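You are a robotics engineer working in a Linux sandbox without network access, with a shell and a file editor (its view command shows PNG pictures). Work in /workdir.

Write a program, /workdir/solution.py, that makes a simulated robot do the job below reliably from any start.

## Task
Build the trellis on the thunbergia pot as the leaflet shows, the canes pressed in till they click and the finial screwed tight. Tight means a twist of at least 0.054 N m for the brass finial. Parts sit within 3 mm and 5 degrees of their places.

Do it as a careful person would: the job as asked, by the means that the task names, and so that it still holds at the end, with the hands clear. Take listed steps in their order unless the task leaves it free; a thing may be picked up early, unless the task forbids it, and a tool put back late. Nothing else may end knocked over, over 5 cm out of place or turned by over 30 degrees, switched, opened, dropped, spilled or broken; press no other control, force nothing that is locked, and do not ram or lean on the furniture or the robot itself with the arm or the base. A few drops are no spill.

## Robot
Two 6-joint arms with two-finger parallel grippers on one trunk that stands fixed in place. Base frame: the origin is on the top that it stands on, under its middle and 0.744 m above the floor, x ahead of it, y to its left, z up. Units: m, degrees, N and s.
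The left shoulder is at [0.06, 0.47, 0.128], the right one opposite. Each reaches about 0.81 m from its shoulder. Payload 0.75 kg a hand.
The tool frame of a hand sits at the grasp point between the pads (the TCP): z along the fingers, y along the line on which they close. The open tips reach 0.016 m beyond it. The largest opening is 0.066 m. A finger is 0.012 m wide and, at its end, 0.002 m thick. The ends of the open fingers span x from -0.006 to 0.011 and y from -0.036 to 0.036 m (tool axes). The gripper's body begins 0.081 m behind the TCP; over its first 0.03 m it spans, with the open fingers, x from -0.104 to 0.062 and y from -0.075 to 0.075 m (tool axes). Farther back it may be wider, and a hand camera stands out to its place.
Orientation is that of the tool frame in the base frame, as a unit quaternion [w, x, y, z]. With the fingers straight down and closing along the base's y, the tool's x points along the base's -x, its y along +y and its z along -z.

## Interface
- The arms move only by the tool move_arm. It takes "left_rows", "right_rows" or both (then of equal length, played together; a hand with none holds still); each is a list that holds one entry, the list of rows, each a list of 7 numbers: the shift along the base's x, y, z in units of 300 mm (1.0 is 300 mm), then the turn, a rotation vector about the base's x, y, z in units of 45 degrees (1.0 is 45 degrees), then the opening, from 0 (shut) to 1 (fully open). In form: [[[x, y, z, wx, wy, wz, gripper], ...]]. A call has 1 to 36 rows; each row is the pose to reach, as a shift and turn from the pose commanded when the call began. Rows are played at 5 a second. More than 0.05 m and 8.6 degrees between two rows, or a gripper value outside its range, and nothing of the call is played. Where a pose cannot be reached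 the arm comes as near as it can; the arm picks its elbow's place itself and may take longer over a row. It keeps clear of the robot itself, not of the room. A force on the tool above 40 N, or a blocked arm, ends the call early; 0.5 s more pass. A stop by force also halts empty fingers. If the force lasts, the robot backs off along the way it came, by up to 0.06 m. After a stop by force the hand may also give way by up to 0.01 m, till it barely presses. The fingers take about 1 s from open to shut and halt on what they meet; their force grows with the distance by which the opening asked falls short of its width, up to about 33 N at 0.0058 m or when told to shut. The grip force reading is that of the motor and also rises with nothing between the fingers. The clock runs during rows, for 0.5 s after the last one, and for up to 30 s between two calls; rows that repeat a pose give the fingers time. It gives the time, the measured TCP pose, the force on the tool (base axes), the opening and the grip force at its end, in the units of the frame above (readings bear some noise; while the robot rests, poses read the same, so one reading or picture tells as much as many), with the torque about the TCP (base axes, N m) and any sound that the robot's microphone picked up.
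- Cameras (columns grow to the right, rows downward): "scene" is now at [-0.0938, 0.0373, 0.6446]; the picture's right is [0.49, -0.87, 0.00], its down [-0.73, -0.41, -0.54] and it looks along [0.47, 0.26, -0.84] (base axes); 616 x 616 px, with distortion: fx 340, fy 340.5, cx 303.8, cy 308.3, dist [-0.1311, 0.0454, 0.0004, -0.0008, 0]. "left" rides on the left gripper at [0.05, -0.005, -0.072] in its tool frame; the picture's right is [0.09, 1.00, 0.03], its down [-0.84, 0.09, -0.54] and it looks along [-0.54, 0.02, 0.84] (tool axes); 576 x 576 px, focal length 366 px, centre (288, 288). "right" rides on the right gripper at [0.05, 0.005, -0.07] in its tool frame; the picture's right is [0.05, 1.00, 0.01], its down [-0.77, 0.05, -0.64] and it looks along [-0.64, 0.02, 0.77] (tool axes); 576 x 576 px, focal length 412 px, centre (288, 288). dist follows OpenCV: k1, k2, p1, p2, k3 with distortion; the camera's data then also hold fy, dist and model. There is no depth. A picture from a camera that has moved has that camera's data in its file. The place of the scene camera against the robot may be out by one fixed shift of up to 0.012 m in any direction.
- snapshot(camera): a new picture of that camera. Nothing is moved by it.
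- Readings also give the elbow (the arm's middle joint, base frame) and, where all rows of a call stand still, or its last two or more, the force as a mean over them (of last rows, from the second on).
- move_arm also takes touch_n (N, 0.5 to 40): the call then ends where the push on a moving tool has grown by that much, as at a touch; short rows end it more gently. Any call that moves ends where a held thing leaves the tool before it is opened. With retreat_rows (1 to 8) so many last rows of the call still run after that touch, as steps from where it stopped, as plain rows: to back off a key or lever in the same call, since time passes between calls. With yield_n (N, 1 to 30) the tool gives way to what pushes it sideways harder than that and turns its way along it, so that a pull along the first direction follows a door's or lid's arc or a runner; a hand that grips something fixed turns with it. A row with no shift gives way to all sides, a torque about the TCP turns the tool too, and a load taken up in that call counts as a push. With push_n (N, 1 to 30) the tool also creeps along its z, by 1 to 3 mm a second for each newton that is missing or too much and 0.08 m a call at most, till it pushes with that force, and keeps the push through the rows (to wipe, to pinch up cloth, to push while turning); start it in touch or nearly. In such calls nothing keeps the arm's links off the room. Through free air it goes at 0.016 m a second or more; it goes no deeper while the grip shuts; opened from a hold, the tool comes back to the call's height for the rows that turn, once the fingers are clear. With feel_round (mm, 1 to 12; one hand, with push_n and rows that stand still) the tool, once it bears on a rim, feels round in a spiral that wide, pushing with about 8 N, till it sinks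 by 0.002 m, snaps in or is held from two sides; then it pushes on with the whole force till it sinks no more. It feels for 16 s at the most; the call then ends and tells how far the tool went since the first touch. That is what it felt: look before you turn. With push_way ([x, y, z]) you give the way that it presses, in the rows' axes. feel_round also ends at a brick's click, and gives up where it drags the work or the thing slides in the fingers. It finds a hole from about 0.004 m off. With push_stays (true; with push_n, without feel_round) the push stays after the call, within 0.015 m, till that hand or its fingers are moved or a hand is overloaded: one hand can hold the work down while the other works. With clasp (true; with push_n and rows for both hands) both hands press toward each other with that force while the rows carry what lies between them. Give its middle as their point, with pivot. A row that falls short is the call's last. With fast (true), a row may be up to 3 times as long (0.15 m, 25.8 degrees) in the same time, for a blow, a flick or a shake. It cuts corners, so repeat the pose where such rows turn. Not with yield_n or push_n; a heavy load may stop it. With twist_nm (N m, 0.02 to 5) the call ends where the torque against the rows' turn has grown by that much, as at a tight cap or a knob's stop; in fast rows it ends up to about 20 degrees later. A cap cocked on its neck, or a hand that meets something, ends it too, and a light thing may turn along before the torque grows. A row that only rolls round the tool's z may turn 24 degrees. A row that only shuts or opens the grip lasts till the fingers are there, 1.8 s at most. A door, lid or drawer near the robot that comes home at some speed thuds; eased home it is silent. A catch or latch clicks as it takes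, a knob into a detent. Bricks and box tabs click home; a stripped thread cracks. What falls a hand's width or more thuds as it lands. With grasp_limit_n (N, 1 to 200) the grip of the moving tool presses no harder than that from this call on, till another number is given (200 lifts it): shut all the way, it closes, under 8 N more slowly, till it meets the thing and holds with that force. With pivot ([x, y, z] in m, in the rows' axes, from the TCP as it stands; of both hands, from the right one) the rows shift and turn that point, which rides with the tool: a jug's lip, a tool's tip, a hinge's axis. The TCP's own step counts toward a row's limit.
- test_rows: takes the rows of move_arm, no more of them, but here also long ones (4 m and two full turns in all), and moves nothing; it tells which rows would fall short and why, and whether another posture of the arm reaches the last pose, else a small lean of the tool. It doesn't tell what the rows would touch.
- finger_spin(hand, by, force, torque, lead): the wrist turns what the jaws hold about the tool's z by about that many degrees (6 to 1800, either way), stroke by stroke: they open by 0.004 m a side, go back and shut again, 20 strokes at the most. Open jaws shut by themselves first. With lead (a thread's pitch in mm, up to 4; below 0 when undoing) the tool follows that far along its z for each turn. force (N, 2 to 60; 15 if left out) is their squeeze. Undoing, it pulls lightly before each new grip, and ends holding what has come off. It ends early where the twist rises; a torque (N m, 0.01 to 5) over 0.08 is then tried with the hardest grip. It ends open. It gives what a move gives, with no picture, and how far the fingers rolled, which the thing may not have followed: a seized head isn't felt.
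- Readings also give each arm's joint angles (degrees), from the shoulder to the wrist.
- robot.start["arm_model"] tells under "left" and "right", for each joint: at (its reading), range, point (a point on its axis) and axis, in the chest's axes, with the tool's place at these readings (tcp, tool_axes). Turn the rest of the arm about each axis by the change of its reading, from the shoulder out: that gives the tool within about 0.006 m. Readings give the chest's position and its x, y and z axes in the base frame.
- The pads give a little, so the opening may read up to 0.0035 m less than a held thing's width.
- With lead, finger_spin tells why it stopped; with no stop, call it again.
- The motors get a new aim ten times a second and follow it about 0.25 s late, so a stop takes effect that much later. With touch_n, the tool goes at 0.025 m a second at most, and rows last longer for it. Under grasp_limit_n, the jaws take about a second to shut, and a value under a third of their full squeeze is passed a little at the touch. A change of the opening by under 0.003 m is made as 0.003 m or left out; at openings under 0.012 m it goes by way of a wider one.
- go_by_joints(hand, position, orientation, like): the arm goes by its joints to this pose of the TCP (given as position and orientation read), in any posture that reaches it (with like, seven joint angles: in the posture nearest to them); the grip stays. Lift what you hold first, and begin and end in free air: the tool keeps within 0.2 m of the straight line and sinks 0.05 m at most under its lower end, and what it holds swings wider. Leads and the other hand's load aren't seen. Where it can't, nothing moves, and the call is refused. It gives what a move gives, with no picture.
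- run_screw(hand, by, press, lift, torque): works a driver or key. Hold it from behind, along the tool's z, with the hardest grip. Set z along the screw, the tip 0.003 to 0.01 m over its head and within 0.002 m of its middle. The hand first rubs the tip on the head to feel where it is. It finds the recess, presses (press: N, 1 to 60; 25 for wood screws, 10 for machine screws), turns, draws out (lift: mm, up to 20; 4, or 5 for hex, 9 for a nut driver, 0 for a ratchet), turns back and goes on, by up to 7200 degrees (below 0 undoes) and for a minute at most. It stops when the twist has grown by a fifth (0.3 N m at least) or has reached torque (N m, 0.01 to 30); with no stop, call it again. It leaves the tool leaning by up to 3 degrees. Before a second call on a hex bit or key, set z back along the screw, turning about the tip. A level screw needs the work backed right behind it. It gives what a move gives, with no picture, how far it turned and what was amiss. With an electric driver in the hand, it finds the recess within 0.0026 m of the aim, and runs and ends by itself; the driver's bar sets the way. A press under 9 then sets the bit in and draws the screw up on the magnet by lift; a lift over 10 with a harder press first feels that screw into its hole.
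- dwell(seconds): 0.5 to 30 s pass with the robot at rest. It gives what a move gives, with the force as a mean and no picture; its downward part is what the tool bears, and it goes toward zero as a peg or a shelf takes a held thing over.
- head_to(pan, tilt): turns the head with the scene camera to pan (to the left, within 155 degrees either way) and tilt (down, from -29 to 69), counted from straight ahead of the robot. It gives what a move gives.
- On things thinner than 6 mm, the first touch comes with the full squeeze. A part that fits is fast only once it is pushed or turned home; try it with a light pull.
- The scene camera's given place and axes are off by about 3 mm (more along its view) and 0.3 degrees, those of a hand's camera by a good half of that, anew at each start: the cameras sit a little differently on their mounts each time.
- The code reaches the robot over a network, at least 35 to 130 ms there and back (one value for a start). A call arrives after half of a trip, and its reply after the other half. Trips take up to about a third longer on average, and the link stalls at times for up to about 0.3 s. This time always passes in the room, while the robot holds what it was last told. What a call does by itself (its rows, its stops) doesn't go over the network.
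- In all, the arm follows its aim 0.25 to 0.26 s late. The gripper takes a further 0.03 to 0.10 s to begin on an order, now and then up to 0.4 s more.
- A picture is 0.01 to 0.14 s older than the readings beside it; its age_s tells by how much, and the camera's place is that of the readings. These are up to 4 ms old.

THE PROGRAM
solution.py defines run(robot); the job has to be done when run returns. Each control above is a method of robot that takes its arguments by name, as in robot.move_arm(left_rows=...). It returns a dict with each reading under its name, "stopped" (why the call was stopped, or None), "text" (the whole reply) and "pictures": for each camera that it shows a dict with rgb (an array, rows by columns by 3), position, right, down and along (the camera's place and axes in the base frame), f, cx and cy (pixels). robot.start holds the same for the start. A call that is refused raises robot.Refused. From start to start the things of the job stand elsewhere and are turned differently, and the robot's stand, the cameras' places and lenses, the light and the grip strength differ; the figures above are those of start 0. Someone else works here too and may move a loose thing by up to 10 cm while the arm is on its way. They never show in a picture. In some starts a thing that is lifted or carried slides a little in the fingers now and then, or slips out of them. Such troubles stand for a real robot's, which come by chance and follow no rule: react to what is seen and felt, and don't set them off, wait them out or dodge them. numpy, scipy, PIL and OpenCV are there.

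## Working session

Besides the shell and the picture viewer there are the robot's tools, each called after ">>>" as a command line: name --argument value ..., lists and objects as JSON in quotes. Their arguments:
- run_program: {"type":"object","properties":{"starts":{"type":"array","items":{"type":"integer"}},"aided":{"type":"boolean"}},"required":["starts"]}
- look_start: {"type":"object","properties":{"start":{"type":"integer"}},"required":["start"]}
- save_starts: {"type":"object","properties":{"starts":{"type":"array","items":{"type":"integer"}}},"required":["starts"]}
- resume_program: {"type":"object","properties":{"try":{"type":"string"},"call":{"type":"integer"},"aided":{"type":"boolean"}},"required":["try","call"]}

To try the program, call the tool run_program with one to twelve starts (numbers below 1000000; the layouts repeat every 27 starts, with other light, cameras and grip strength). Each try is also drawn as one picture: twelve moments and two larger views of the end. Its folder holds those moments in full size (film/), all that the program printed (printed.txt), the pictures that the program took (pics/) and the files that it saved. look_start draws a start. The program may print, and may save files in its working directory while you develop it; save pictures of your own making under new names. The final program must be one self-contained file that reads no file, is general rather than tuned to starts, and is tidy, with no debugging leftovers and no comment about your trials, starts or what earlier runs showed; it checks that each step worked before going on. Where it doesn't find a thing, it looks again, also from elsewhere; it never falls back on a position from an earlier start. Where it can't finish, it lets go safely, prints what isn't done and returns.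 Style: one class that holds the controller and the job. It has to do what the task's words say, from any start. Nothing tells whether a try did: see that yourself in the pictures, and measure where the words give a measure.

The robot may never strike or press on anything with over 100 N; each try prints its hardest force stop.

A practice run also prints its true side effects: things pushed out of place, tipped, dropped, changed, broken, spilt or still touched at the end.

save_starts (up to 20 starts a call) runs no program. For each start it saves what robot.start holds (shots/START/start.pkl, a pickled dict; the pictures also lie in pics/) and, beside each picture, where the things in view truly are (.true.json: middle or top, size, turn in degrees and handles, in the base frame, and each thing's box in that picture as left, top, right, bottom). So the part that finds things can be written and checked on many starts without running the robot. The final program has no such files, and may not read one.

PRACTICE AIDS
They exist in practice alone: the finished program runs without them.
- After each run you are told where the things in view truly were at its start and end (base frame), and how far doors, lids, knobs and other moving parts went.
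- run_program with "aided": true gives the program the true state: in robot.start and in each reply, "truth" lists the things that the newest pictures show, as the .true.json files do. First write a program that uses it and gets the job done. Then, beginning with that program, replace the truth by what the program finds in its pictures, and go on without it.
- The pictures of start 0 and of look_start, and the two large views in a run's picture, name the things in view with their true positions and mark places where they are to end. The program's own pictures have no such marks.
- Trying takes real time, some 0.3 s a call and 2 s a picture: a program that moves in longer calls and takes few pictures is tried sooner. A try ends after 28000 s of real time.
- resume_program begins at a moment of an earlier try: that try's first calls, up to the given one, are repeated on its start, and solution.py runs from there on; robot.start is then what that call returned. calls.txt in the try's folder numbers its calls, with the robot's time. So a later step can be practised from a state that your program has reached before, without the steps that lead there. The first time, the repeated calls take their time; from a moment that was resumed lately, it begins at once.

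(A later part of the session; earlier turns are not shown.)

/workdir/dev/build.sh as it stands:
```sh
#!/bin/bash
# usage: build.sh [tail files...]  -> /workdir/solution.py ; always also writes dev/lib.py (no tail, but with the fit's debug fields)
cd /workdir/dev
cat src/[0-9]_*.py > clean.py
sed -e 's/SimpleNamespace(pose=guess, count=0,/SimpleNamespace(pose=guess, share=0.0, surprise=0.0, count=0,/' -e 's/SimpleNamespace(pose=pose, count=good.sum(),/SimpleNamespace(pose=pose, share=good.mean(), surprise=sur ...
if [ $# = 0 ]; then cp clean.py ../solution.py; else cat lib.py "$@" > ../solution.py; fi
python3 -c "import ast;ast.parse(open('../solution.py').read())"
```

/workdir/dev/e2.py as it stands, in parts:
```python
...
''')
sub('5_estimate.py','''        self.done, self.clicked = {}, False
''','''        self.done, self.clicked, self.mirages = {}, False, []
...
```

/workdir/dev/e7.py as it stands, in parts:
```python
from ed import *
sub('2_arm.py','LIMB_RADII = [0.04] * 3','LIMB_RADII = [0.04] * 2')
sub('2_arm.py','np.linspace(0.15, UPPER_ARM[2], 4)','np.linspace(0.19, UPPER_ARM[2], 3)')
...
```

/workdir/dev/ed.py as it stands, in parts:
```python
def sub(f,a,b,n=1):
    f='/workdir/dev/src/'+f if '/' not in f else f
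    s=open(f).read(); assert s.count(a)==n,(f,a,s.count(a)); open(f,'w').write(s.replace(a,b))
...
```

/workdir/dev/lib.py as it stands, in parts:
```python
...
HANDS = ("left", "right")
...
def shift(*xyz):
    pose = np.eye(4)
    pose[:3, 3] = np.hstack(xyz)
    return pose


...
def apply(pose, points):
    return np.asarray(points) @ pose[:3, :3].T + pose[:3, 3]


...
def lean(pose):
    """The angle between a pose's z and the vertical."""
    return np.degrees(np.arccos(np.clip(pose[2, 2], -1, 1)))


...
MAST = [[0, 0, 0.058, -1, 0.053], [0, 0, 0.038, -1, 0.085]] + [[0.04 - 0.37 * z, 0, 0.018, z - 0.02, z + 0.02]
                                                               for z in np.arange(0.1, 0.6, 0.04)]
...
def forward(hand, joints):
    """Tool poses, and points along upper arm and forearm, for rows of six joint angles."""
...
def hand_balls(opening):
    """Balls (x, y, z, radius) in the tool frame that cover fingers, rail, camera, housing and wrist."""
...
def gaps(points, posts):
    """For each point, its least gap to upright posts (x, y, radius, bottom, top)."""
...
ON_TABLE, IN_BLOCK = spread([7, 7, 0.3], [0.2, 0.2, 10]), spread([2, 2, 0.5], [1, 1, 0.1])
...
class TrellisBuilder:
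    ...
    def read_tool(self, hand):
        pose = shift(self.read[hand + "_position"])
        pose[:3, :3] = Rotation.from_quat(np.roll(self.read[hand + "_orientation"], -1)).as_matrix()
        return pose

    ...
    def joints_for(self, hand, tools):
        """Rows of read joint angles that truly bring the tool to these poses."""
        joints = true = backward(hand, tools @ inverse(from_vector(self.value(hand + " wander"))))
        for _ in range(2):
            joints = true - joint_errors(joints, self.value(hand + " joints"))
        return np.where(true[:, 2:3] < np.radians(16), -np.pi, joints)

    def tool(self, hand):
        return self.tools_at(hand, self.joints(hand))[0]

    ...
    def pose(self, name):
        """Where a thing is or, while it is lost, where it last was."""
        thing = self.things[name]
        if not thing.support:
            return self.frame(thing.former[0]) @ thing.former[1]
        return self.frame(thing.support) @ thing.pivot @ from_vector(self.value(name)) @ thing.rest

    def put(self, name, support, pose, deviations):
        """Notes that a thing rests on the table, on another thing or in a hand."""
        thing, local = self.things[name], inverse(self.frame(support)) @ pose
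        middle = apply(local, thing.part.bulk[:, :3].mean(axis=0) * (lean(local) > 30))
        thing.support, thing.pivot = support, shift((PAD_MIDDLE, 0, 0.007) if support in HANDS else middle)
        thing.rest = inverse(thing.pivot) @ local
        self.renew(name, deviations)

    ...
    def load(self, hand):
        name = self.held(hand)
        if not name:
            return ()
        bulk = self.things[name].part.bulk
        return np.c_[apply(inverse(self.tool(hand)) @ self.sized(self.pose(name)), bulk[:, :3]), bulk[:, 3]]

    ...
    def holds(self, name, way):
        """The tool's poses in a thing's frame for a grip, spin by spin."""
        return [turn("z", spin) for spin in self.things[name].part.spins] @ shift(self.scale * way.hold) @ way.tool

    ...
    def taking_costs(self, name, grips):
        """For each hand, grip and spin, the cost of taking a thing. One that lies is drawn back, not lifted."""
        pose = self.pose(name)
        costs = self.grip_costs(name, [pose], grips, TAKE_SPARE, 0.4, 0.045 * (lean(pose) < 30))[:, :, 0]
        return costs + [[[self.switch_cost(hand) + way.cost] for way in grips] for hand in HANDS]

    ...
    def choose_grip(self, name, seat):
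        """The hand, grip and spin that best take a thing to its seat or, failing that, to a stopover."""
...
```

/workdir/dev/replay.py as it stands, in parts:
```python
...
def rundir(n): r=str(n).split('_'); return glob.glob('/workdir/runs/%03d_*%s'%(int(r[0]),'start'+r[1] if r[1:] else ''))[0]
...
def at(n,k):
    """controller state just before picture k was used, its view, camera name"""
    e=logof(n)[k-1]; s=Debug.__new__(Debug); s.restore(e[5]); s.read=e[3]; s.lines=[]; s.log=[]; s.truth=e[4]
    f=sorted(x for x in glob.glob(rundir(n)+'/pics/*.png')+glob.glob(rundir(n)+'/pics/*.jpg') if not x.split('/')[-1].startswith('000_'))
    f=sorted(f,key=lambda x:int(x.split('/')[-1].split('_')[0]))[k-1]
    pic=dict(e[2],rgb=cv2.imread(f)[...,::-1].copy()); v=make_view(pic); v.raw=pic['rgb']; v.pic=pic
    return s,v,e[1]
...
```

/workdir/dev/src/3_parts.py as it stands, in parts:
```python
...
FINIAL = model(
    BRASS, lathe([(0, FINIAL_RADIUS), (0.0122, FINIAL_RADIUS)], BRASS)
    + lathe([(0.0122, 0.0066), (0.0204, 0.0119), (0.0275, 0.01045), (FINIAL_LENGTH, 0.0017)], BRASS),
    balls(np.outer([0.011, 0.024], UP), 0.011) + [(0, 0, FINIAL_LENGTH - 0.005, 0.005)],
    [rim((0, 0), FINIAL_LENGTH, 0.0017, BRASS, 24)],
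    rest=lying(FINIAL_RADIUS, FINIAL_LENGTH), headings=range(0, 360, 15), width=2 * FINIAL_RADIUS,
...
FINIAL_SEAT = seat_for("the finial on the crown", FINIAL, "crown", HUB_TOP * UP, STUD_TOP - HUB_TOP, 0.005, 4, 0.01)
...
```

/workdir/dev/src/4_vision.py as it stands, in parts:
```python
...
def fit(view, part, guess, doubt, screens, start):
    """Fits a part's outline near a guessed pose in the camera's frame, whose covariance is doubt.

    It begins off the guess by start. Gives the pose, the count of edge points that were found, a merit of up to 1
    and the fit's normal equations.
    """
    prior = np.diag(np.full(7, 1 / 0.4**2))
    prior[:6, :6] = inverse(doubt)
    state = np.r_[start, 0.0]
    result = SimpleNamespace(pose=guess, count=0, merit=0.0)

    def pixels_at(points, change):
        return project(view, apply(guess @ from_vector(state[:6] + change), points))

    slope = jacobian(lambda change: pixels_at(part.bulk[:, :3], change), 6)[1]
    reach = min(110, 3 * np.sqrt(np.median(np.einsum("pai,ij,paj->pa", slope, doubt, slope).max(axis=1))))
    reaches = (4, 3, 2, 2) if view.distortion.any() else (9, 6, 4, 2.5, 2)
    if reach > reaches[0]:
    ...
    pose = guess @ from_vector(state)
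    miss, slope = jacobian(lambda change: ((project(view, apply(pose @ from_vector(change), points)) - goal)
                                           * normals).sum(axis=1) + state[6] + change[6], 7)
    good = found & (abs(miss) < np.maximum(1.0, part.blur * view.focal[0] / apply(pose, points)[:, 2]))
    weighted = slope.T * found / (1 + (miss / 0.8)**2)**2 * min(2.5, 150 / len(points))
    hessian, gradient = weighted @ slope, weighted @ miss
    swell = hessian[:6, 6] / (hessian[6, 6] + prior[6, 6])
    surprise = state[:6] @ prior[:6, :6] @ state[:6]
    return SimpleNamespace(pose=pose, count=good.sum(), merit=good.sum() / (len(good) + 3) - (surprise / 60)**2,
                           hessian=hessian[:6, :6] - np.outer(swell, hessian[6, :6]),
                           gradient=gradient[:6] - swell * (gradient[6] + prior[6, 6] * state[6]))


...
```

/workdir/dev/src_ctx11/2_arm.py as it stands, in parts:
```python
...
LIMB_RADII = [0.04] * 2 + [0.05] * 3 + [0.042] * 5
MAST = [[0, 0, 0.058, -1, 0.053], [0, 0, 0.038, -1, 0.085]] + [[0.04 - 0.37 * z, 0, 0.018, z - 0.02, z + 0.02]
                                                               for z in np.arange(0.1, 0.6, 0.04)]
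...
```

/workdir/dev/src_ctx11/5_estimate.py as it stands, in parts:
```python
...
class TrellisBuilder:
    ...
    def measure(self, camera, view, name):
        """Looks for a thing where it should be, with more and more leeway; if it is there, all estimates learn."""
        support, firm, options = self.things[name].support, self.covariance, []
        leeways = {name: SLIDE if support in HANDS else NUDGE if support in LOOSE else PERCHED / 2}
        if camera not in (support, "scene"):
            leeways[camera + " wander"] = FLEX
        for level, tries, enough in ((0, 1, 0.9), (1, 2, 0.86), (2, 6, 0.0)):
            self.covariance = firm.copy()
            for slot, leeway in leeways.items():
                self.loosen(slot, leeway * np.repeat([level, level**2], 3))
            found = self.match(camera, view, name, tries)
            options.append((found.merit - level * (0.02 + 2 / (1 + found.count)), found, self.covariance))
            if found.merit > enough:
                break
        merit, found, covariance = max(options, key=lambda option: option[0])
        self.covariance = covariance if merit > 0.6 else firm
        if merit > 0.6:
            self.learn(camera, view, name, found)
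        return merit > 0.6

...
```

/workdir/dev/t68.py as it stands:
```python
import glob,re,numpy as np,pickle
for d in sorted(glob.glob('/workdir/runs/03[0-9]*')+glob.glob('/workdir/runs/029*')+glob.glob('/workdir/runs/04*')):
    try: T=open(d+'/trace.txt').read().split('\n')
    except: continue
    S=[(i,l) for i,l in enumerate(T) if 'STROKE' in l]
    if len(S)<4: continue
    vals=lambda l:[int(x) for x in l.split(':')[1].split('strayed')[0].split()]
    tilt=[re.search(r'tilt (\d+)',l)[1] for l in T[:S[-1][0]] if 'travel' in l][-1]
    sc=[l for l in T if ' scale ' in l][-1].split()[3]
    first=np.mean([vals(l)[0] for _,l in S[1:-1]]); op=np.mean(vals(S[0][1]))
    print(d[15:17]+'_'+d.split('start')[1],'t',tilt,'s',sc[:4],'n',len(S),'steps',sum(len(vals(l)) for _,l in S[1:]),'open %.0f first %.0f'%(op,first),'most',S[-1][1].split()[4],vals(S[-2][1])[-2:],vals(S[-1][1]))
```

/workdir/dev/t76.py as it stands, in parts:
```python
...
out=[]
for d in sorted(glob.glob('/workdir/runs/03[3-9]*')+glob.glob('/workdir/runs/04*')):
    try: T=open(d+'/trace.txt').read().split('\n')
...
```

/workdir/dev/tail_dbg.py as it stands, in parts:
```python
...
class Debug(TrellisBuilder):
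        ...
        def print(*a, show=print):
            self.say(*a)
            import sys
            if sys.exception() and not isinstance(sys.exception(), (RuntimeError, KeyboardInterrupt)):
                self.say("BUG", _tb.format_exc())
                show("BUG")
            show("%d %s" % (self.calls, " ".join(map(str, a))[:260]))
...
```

```bash
cd /workdir/dev && python3 - <<'E'
from ed import *
sub('4_vision.py','''    It begins off the guess by start. Gives the pose, the count of edge points that were found, a merit of up to 1
    and the fit's normal equations.
''','''    It begins off the guess by start. Gives the pose, the count of edge points that were found, a merit of up to 1,
    the pixels by which the part has moved from the guess, and the fit's normal equations.
''')
sub('4_vision.py','SimpleNamespace(pose=guess, count=0, merit=0.0)','SimpleNamespace(pose=guess, count=0, merit=0.0, moved=0.0)')
sub('4_vision.py','''    return SimpleNamespace(pose=pose, count=good.sum(), merit=good.sum() / (len(good) + 3) - (surprise / 60)**2,
''','''    moves = pixels_at(part.bulk[:, :3], 0) - pixels_at(part.bulk[:, :3], -state[:6])
    return SimpleNamespace(pose=pose, count=good.sum(), merit=good.sum() / (len(good) + 3) - (surprise / 60)**2,
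                           moved=np.linalg.norm(moves, axis=1).max(),
''')
sub('5_estimate.py','''            options.append((found.merit - level * (0.02 + 2 / (1 + found.count)), found, self.covariance))
''','''            # Leeway has its price, the more so for a slide in the fingers right along the line of sight.
            price = 0.02 + 2 / (1 + found.count) + 0.08 * (support in HANDS and found.moved < 4)
            options.append((found.merit - level * price, found, self.covariance))
''')
E
./build.sh tail_dbg.py; python3 tr.py 42_128 395-440 | cut -c1-200; python3 t68.py | grep "^42"
```

```text
395 settle [1.3 -0.1 -7.3]
396 v087 L pot 0.93 n 89 s 0 [-0.3 -0.1 0.1 0 0 -0.1] | e [-3.1 -3 -0.1] lean 0.3/0
396 v087 L hoop 0.94 n 144 s 1 [-0.2 -0.1 -0.8 0.2 0.2 0.1] | e [-3.5 -3.8 -1.4] lean 0.5/0
396 v087 L crown 0.90/0.90 n 532 s 0 [-0.2 -0.1 0 0.5 0.1 0.1] | e [-4.3 -3.7 -0.5] lean 0.4/0
396 STEP the finial on the crown
396 travel L [-49 148 160] tilt 15 q [113 -11 117 -9 60 26]
399 v088 L find finial table merit 0.91 n 48 of 13 [-48 62 8] | e [-2.5 0.5 0.3] lean 90.0/90
399 travel L [-53 80 68] tilt 12 q [113 15 102 -16 62 6]
401 v089 L finial 0.82/0.86/0.90 n 76 s 2 [0.6 0.6 0.3 0.8 0.1 -0] | e [-2.4 0.1 0.2] lean 90.0/90
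402 settle [-0.3 -1.9 1.3]
403 {} | L hand out of reach, approached as far as the arm can: row 4 (row 4: the arm would meet the robot's body; short by 0.009 m and 0.0 degrees) F [0.1, -0.3, 2.3]
403 Setback with the finial on the crown: the L arm fell short of its aim
403 RECOVER
404 opening 46.0 -> 45.9 0.0
406 settle [3.2 3.9 -9.4] [0.3 0.2 0.3]
410 STEP the finial on the crown
410 travel L [-87 127 95] tilt 30 q [128 2 120 -39 51 90]
413 v091 L find finial table merit 0.91 n 61 of 13 [-49 61 8] | e [-3.3 0.4 0.1] lean 90.0/90
413 travel L [-54 80 68] tilt 12 q [113 16 102 -16 62 6]
415 v092 L finial 0.82/0.85/0.89 n 71 s 1 [0.4 1 0.3 -0.4 0.1 -0] | e [-2.4 -0.4 0] lean 90.1/90
416 settle [-0.4 -0.2 1]
417 {} | L hand out of reach, approached as far as the arm can: row 3 (row 3: the arm would meet the robot's body; short by 0.011 m and 0.0 degrees) F [-0.8, -0.4, 1.0]
417 Setback with the finial on the crown: the L arm fell short of its aim
417 RECOVER
418 opening 46.0 -> 45.9 0.2
419 settle [0.2 3.3 -7]
423 STEP the finial on the crown
423 travel L [-87 127 95] tilt 30 q [128 2 120 -39 51 90]
426 v094 L find finial table merit 0.86 n 58 of 13 [-49 61 8] | e [-3.2 -0.2 0.1] lean 90.1/90
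426 travel L [-17 103 62] tilt 32 q [91 1 130 41 32 127]
429 v095 L finial 0.81/0.85/0.81 n 71 s 3 [0.9 2.3 0.4 1.6 0.1 -0] | e [-2 -1.4 -0.1] lean 90.1/90
430 settle [-0.6 0.1 1]
432 v096 L finial 0.90 n 105 s 6 [1.4 -0.1 0.7 0.3 0.4 -0.1] | e [-2.3 -2 -0.2] lean 90.2/90
433 settle [0.5 -0.8 -0.5]
435 opening 0.0 -> 22.1 32.8
436 settle [-0.1 3.7 -8.1]
437 v097 L finial 0.91 n 90 s 0 [0.1 -0.1 0.2 0 0.9 -0.3] | e [-2.8 -1.7 -1.1] lean 92.0/91
437 travel L [317 317 57] tilt 31 q [15 9 120 25 70 47]
440 settle [0.9 -0.3 0.7]
--
42_121 t 1 s 0.95 n 12 steps 187 open 0 first 3 most 10 [2, 11] [11]
42_122 t 8 s 0.97 n 17 steps 174 open 1 first 2 most 10 [9, 16] [23]
42_123 t 5 s 0.95 n 16 steps 183 open 0 first 1 most 9 [4, 12] [8, 21]
42_124 t 0 s 0.94 n 11 steps 173 open 2 first 1 most 9 [7, 14] [19]
42_125 t 2 s 0.97 n 13 steps 221 open 1 first 2 most 10 [6, 14] [24]
42_126 t 0 s 1.00 n 13 steps 207 open 1 first 2 most 10 [8, 20] [20]
42_127 t 16 s 0.95 n 24 steps 214 open 1 first 3 most 10 [5, 12] [20]
42_128 t 30 s 0.98 n 27 steps 216 open -0 first 1 most 8 [6, 19] [13]
42_129 t 31 s 0.99 n 24 steps 215 open 1 first 2 most 9 [8, 12] [4, 21]
42_130 t 24 s 0.99 n 25 steps 207 open 0 first 2 most 10 [4, 11] [22]
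42_131 t 31 s 0.99 n 18 steps 152 open 1 first 2 most 9 [6, 10] [19]
42_132 t 36 s 0.93 n 23 steps 172 open 1 first -1 most 8 [5, 8] [13]
```

```bash
cd /workdir/dev && grep -n "self.moves" tail_dbg.py | head -3 | cut -c1-220; grep -l "robot's body\|robot itself\|other arm" ../runs/0[34]*/trace.txt; cat > t78.py <<'E'
from replay import *
np.set_printoptions(precision=1,suppress=True,linewidth=160)
def show(tag,tool,op):
    b=hand_balls(op); P=apply(tool,b[:,:3]); g=np.array([gaps(P,np.array([m],float))-b[:,3] for m in MAST])
    i,j=np.unravel_index(g.argmin(),g.shape); print(tag,'tcp',tool[:3,3]*1e3,'gap per post',g.min(1)[:5]*1e3,'ball',b[j]*1e3,'at',P[j]*1e3)
for run,k,back in (('42_128',89,.009),('42_128',92,.011)):
    s,v,c=at(run,k); goal=s.aim[1]@shift(0,0,.048); rd=forward('left',s.joints_for('left',goal))[0][0]
    show('goal read',rd,.046); show('goal true',goal,.046)
s,v,c=at('42_128',96); show('ok read',s.read_tool('left'),.046); show('ok true',s.tool('left'),.046)
M=pickle.load(open(rundir('42_128')+'/moves.pkl','rb')); print(type(M[0]),len(M),[type(x) for x in M[0]])
E
python3 t78.py
```

```text
13:        self.calls, self.moves = 0, []
128:        self.moves.append(rec + [self.joints(hand), self.way[hand], bool(getattr(self, "misses", None))])
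184:        _pk.dump(self.moves, open("moves.pkl", "wb"))
../runs/033_start47/trace.txt
../runs/040_start101/trace.txt
../runs/042_start128/trace.txt
goal read tcp [-42.6  72.2  20.5] gap per post [-4.3  3.8 11.6  7.6 24.4] ball [  3.  30. -20.  14.] at [-19.4  64.9  47.2]
goal true tcp [-44.4  75.9  21.1] gap per post [-0.8  5.4 12.4  9.2 26.6] ball [  3.  30. -20.  14.] at [-20.2  68.3  46.9]
goal read tcp [-43.4  72.3  20.2] gap per post [-4.1  4.  11.8  7.6 24.5] ball [  3.  30. -20.  14.] at [-20.1  64.9  46.9]
goal true tcp [-45.1  75.7  20.8] gap per post [-0.8  5.4 12.3  9.  26.5] ball [  3.  30. -20.  14.] at [-20.9  68.   46.6]
ok read tcp [-33.9  87.4  16.8] gap per post [ 4.1 24.  43.4 42.4 63.7] ball [ 13. -36. -40.  13.] at [ 8.  74.7 50.7]
ok true tcp [-34.3  84.3  21.9] gap per post [ 2.2 22.1 40.6 38.6 58.7] ball [ 13. -36. -40.  13.] at [ 8.7 72.6 54.7]
<class 'list'> 573 [<class 'str'>, <class 'numpy.ndarray'>, <class 'numpy.ndarray'>, <class 'numpy.ndarray'>, <class 'numpy.ndarray'>, <class 'numpy.ndarray'>, <class 'numpy.ndarray'>, <class 'bool'>]
```

```bash
cd /workdir/dev && cat > t78.py <<'E'
from replay import *
np.set_printoptions(precision=0,suppress=True,linewidth=160)
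for d in sorted(glob.glob('/workdir/runs/03[3-9]*')+glob.glob('/workdir/runs/04*')):
    try: M=pickle.load(open(d+'/moves.pkl','rb'))
    except: continue
    b=hand_balls(.04); G=[]
    for h in HANDS:
        J=np.array([m[-3] for m in M if m[0]==h])
        if not len(J): continue
        T=forward(h,J)[0]; P=b[:,:3]@np.swapaxes(T[:,:3,:3],1,2)+T[:,None,:3,3]
        G+=list((gaps(P,np.array(MAST[2:],float))-b[:,3]).min(1))
    if min(G)<.04: print(d[14:],np.sort(G)[:4]*1e3)
E
python3 t78.py
```

```text
033_start42 [34. 39. 39. 41.]
033_start43 [15. 16. 22. 27.]
033_start47 [24. 27. 31. 38.]
033_start48 [17. 21. 32. 34.]
033_start49 [33. 33. 36. 37.]
033_start51 [39. 39. 40. 51.]
033_start52 [39. 39. 41. 41.]
033_start53 [27. 29. 29. 30.]
034_start55 [39. 39. 40. 41.]
034_start57 [19. 19. 20. 22.]
034_start58 [30. 35. 35. 38.]
034_start61 [13. 15. 15. 21.]
034_start64 [32. 32. 33. 36.]
034_start68 [ 7.  9. 14. 15.]
035_start77 [24. 31. 33. 33.]
035_start78 [38. 41. 41. 42.]
035_start80 [36. 36. 45. 46.]
035_start82 [36. 36. 45. 45.]
035_start84 [21. 21. 28. 29.]
035_start85 [32. 35. 35. 37.]
035_start86 [24. 61. 62. 63.]
036_start89 [15. 17. 18. 32.]
036_start90 [20. 25. 50. 51.]
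036_start92 [14. 17. 18. 18.]
036_start95 [ 1.  8. 25. 26.]
036_start96 [3. 6. 6. 7.]
036_start98 [28. 28. 35. 37.]
036_start99 [30. 30. 31. 31.]
038_start97 [31. 33. 33. 36.]
040_start101 [ 8.  9.  9. 12.]
040_start102 [16. 18. 21. 33.]
040_start103 [39. 39. 40. 41.]
040_start105 [36. 39. 41. 42.]
040_start106 [36. 38. 38. 38.]
042_start121 [38. 60. 61. 62.]
042_start123 [36. 39. 40. 40.]
042_start124 [36. 52. 63. 76.]
042_start125 [28. 29. 39. 40.]
042_start128 [ 9. 11. 11. 11.]
042_start129 [14. 17. 20. 32.]
042_start132 [30. 30. 31. 32.]
```

```bash
cd /workdir/dev && grep -h "robot's body\|robot itself\|other arm" ../runs/033_start47/trace.txt | cut -c1-220; python3 - <<'E'
from ed import *
sub('2_arm.py','[[0.04 - 0.37 * z, 0, 0.018, z - 0.02','[[0.04 - 0.37 * z, 0, 0.027, z - 0.02')
E
./build.sh tail_dbg.py; cat > t78.py <<'E'
from replay import *
for run,k in (('42_128',89),('40_101',104)):
    s,v,c=at(run,k); s.failed_aims=[]
    h,w,sp=s.choose_grip('finial',FINIAL_SEAT); t=s.pose('finial')@s.holds('finial',w)[sp]
    print(h,np.degrees(s.joints_for(h,t)).round(),180-lean(t), np.sort(s.taking_costs('finial',FINIAL.grips+FINIAL.rescues).ravel())[:6].round(1))
E
python3 t78.py; (OMP_NUM_THREADS=1 python3 mock.py "range(0,27,2)" > mk0.txt 2>&1 &) ; OMP_NUM_THREADS=1 timeout 570 python3 mock.py "range(1,27,2)" > mk1.txt 2>&1; sleep 20; sort -n mk0.txt mk1.txt | cut -c1-90
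```

```text
 375  618.6   call move_arm {}  | left hand out of reach, approached as far as the arm can: row 5 (row 5: the arm would meet the robot's body; short by 0.006 m and 0.0 degrees) F [0.4, 3.2, 1.2]
left [[110.  13. 119. -22.  33.  10.]] 19.109063076929232 [11.  12.5 12.7 13.5  inf  inf]
left [[110.  13. 119. -22.  33.  10.]] 19.092292958598165 [11.  12.5 12.6 13.3  inf  inf]
0 LLLLLLLLLLfi102:L12(1.5)>12(0.7) fi-50:L40(1.2)>50(0.3) fi-0:L0(0.9) arc84 37s over 60/2
1 LLLLLLLLLLfi-80:L10(1.5)>80(0.7) fi-0:L0(0.9) arc84 30s over 48/145
2 LLLLLLLLLLfi-90:R0(1.5)>0(0.8) fi-50:L40(1.3)>50(0.3) fi-0:L0(1.1) arc84 37s over 49/115
3 LLLLLLLLLLfi-70:R20(1.3)>70(1.6) fi-10:L10(1.6) arc84 28s over 44/105
4 LLRLLLLLLLfi-60:R30(1.2)>60(1.1) fi-0:L0(1.1) arc84 29s over 39/78
5 ca:R20(0.1)>20(2.2) pR20 LLRLRLLRLfi-60:R30(1.8)>60(0.5) fi-25:L25(1.0) arc84 30s over 4
6 LLLLLLLLLLfi-60:L30(1.4)>60(0.3) fi-0:L0(1.0) arc84 27s over 54/149
7 RLLRLRLLRLfi-60:R30(1.4)>60(0.4) fi-25:L25(0.8) arc84 31s over 55/210
8 LLLLLLLLLLfi-80:R10(1.9)>80(2.7) fi-0:L0(0.7) arc84 29s over 31/101
9 LLLRLRLRRLfi-70:R20(1.3)>70(0.4) fi-30:L30(0.8) arc84 31s over 80/349
10 LLLLLLLLLLfi72:L18(2.7)>72(1.7) fi-0:L0(1.0) arc84 29s over 34/98
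11 LLLLLLLLLL[ROUTE 3 at 96/97] fi-50:L40(2.6) [ROUTE 2 at 13/85]>50(0.3) fi-0:L0(0.8) arc
12 RRRRLRRRRLfi-50:R40(1.5)>50(0.3) fi-35:R35(0.8) arc84 29s over 37/134
13 LLLLLLLLLL[ROUTE -1 at 14/15] fi-60:L30(1.3)>60(0.3) fi-0:L0(0.8) arc84 28s over 33/167
14 LLRRLLLRRLfi-60:R30(1.8)>60(0.6) fi-5:L5(2.0) arc84 32s over 34/113
15 RLLRLRLLRLfi-60:L30(2.0)>60(0.3) fi-0:L0(1.9) arc84 33s over 41/205
16 LLLRLLLLRLfi72:L18(1.7)>72(0.7) fi-0:L0(1.4) arc84 29s over 52/413
17 LLLLLLLLLLfi-70:R20(1.6)>70(1.7) fi-0:L0(1.0) arc84 29s over 37/107
18 LLLLLLLLLLfi-80:L10(2.0)>80(0.6) fi-0:L0(1.0) arc84 29s over 39/121
19 LLRRL[ROUTE -2 at 35/36] RRRRLfi82:R8(1.6)>82(0.7) fi-20:L20(1.1) arc84 31s over 44/165
20 LLLca:L1(0.1)>0(inf) pL10 LLLLLLfi-105:L19(2.4)>15(0.5) fi-50:L40(1.2)>50(0.3) fi-30:L3
21 LLLLLLLLLLfi-70:L20(1.2)>70(0.3) fi-30:L30(1.0) arc84 28s over 57/164
22 LLLLLLLLLLfi92:L2(1.4)>92(1.0) fi-25:L25(0.8) arc84 27s over 46/156
23 RLLRLRLRRLfi-50:R40(1.6)>50(0.5) fi-25:L25(1.0) arc84 32s over 50/152
24 LLLLLLLLLLfi-80:R10(1.5)>80(0.8) fi-35:L35(1.1) arc84 29s over 93/366
25 LLLLLLLLLLfi-70:L20(1.6)>70(0.8) fi-0:L0(0.9) arc84 28s over 32/98
```

```bash
cd /workdir/dev && python3 - <<'E'
from ed import *
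sub('2_arm.py','[[0.04 - 0.37 * z, 0, 0.027, z - 0.02','[[0.04 - 0.37 * z, 0, 0.018, z - 0.02')
E
./build.sh tail_dbg.py; grep -h "left find finial" ../runs/*start{20,47,74,101,128}/trace.txt 2>/dev/null | sed 's/  */ /g' | cut -c1-150; cat > t78.py <<'E'
from replay import *
s,v,c=at('42_128',89); s.failed_aims=[]; p=s.pose('finial'); u=-p[:3,3]*[1,1,0]; u/=np.linalg.norm(u)
for d in (-4,0,3,6,9):
    s.put('finial','table',shift(u*d/1e3)@p,ON_TABLE)
    C=s.taking_costs('finial',FINIAL.grips+FINIAL.rescues); o=np.argsort(C.ravel())[:7]
    print(d,np.isfinite(C).sum(),[(int(np.unravel_index(i,C.shape)[1]),float(C.ravel()[i].round(1))) for i in o])
E
python3 t78.py
```

```text
 12 59.5 v005 left find finial table ok merit 0.78 n 46 [-43. 78. 5.] | est-truth [-6.2 -1.8 -2.6] lean 90.0/90
 345 587.5 v085 left find finial table ok merit 0.85 n 51 [-39. 80. 6.] | est-truth [-5.1 -0.2 -1.9] lean 90.0/90
 361 632.2 v088 left find finial table ok merit 0.87 n 53 [-39. 80. 6.] | est-truth [-4.4 -0.8 -2.2] lean 90.1/90
 375 670.6 v091 left find finial table ok merit 0.85 n 51 [-39. 80. 6.] | est-truth [-3.8 -1.7 -2.4] lean 90.2/90
 396 716.0 v096 left find finial table ok merit 0.88 n 50 [450. 419. 6.] | est-truth [-0.3 -3. -1.9] lean 90.0/90
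 371 606.6 v080 left find finial table ok merit 0.87 n 60 [-36. 80. 7.] | est-truth [-1.4 -1.1 -1.4] lean 90.1/90
 383 641.1 v083 left find finial table ok merit 0.88 n 58 [-37. 80. 7.] | est-truth [-2.1 -1.2 -1.5] lean 90.2/90
 401 686.4 v087 left find finial table ok merit 0.84 n 63 [450. 420. 6.] | est-truth [-0.4 -1.2 -1.7] lean 90.0/90
 453 831.6 v103 left find finial table ok merit 0.90 n 54 of 13 [-48. 62. 9.] | est-truth [-2.8 0.5 0.6] lean 90.0/90
 466 875.5 v106 left find finial table ok merit 0.85 n 65 of 13 [-49. 61. 8.] | est-truth [-3.8 0.3 0.4] lean 90.0/90
 479 920.2 v109 left find finial table ok merit 0.89 n 66 of 13 [-49. 61. 8.] | est-truth [-3.8 -0.2 0.5] lean 90.1/90
 498 974.9 v114 left find finial table ok merit 0.82 n 56 of 13 [-27. 182. 8.] | est-truth [-1. -0.9 0.4] lean 90.0/90
 525 1032.2 v119 left find finial table ok merit 0.88 n 59 of 13 [-28. 196. 8.] | est-truth [-0.3 -1. 0. ] lean 90.0/90
 399 678.3 v088 left find finial table ok merit 0.91 n 48 of 13 [-48. 62. 8.] | est-truth [-2.5 0.5 0.3] lean 90.0/90
 413 720.9 v091 left find finial table ok merit 0.91 n 61 of 13 [-49. 61. 8.] | est-truth [-3.3 0.4 0.1] lean 90.0/90
 426 763.5 v094 left find finial table ok merit 0.86 n 58 of 13 [-49. 61. 8.] | est-truth [-3.2 -0.2 0.1] lean 90.1/90
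 446 813.0 v098 left find finial table ok merit 0.88 n 61 of 13 [300. 298. 8.] | est-truth [-0.7 -3.2 -0.1] lean 90.0/90
-4 8 [(10, 9.7), (22, 9.8), (23, 11.0), (30, 11.9), (29, 12.5), (28, 12.6), (24, 12.6)]
0 6 [(22, 10.1), (23, 11.0), (28, 12.5), (30, 12.7), (24, 13.3), (29, 13.5), (30, inf)]
3 3 [(23, 11.0), (29, 12.3), (28, 12.5), (30, inf), (30, inf), (30, inf), (30, inf)]
6 3 [(23, 11.5), (29, 13.1), (24, 15.0), (30, inf), (30, inf), (30, inf), (30, inf)]
9 1 [(28, 14.7), (30, inf), (30, inf), (30, inf), (30, inf), (30, inf), (30, inf)]
```

```bash
cd /workdir/dev
./build.sh tail_dbg.py
```

```text
(no output)
```

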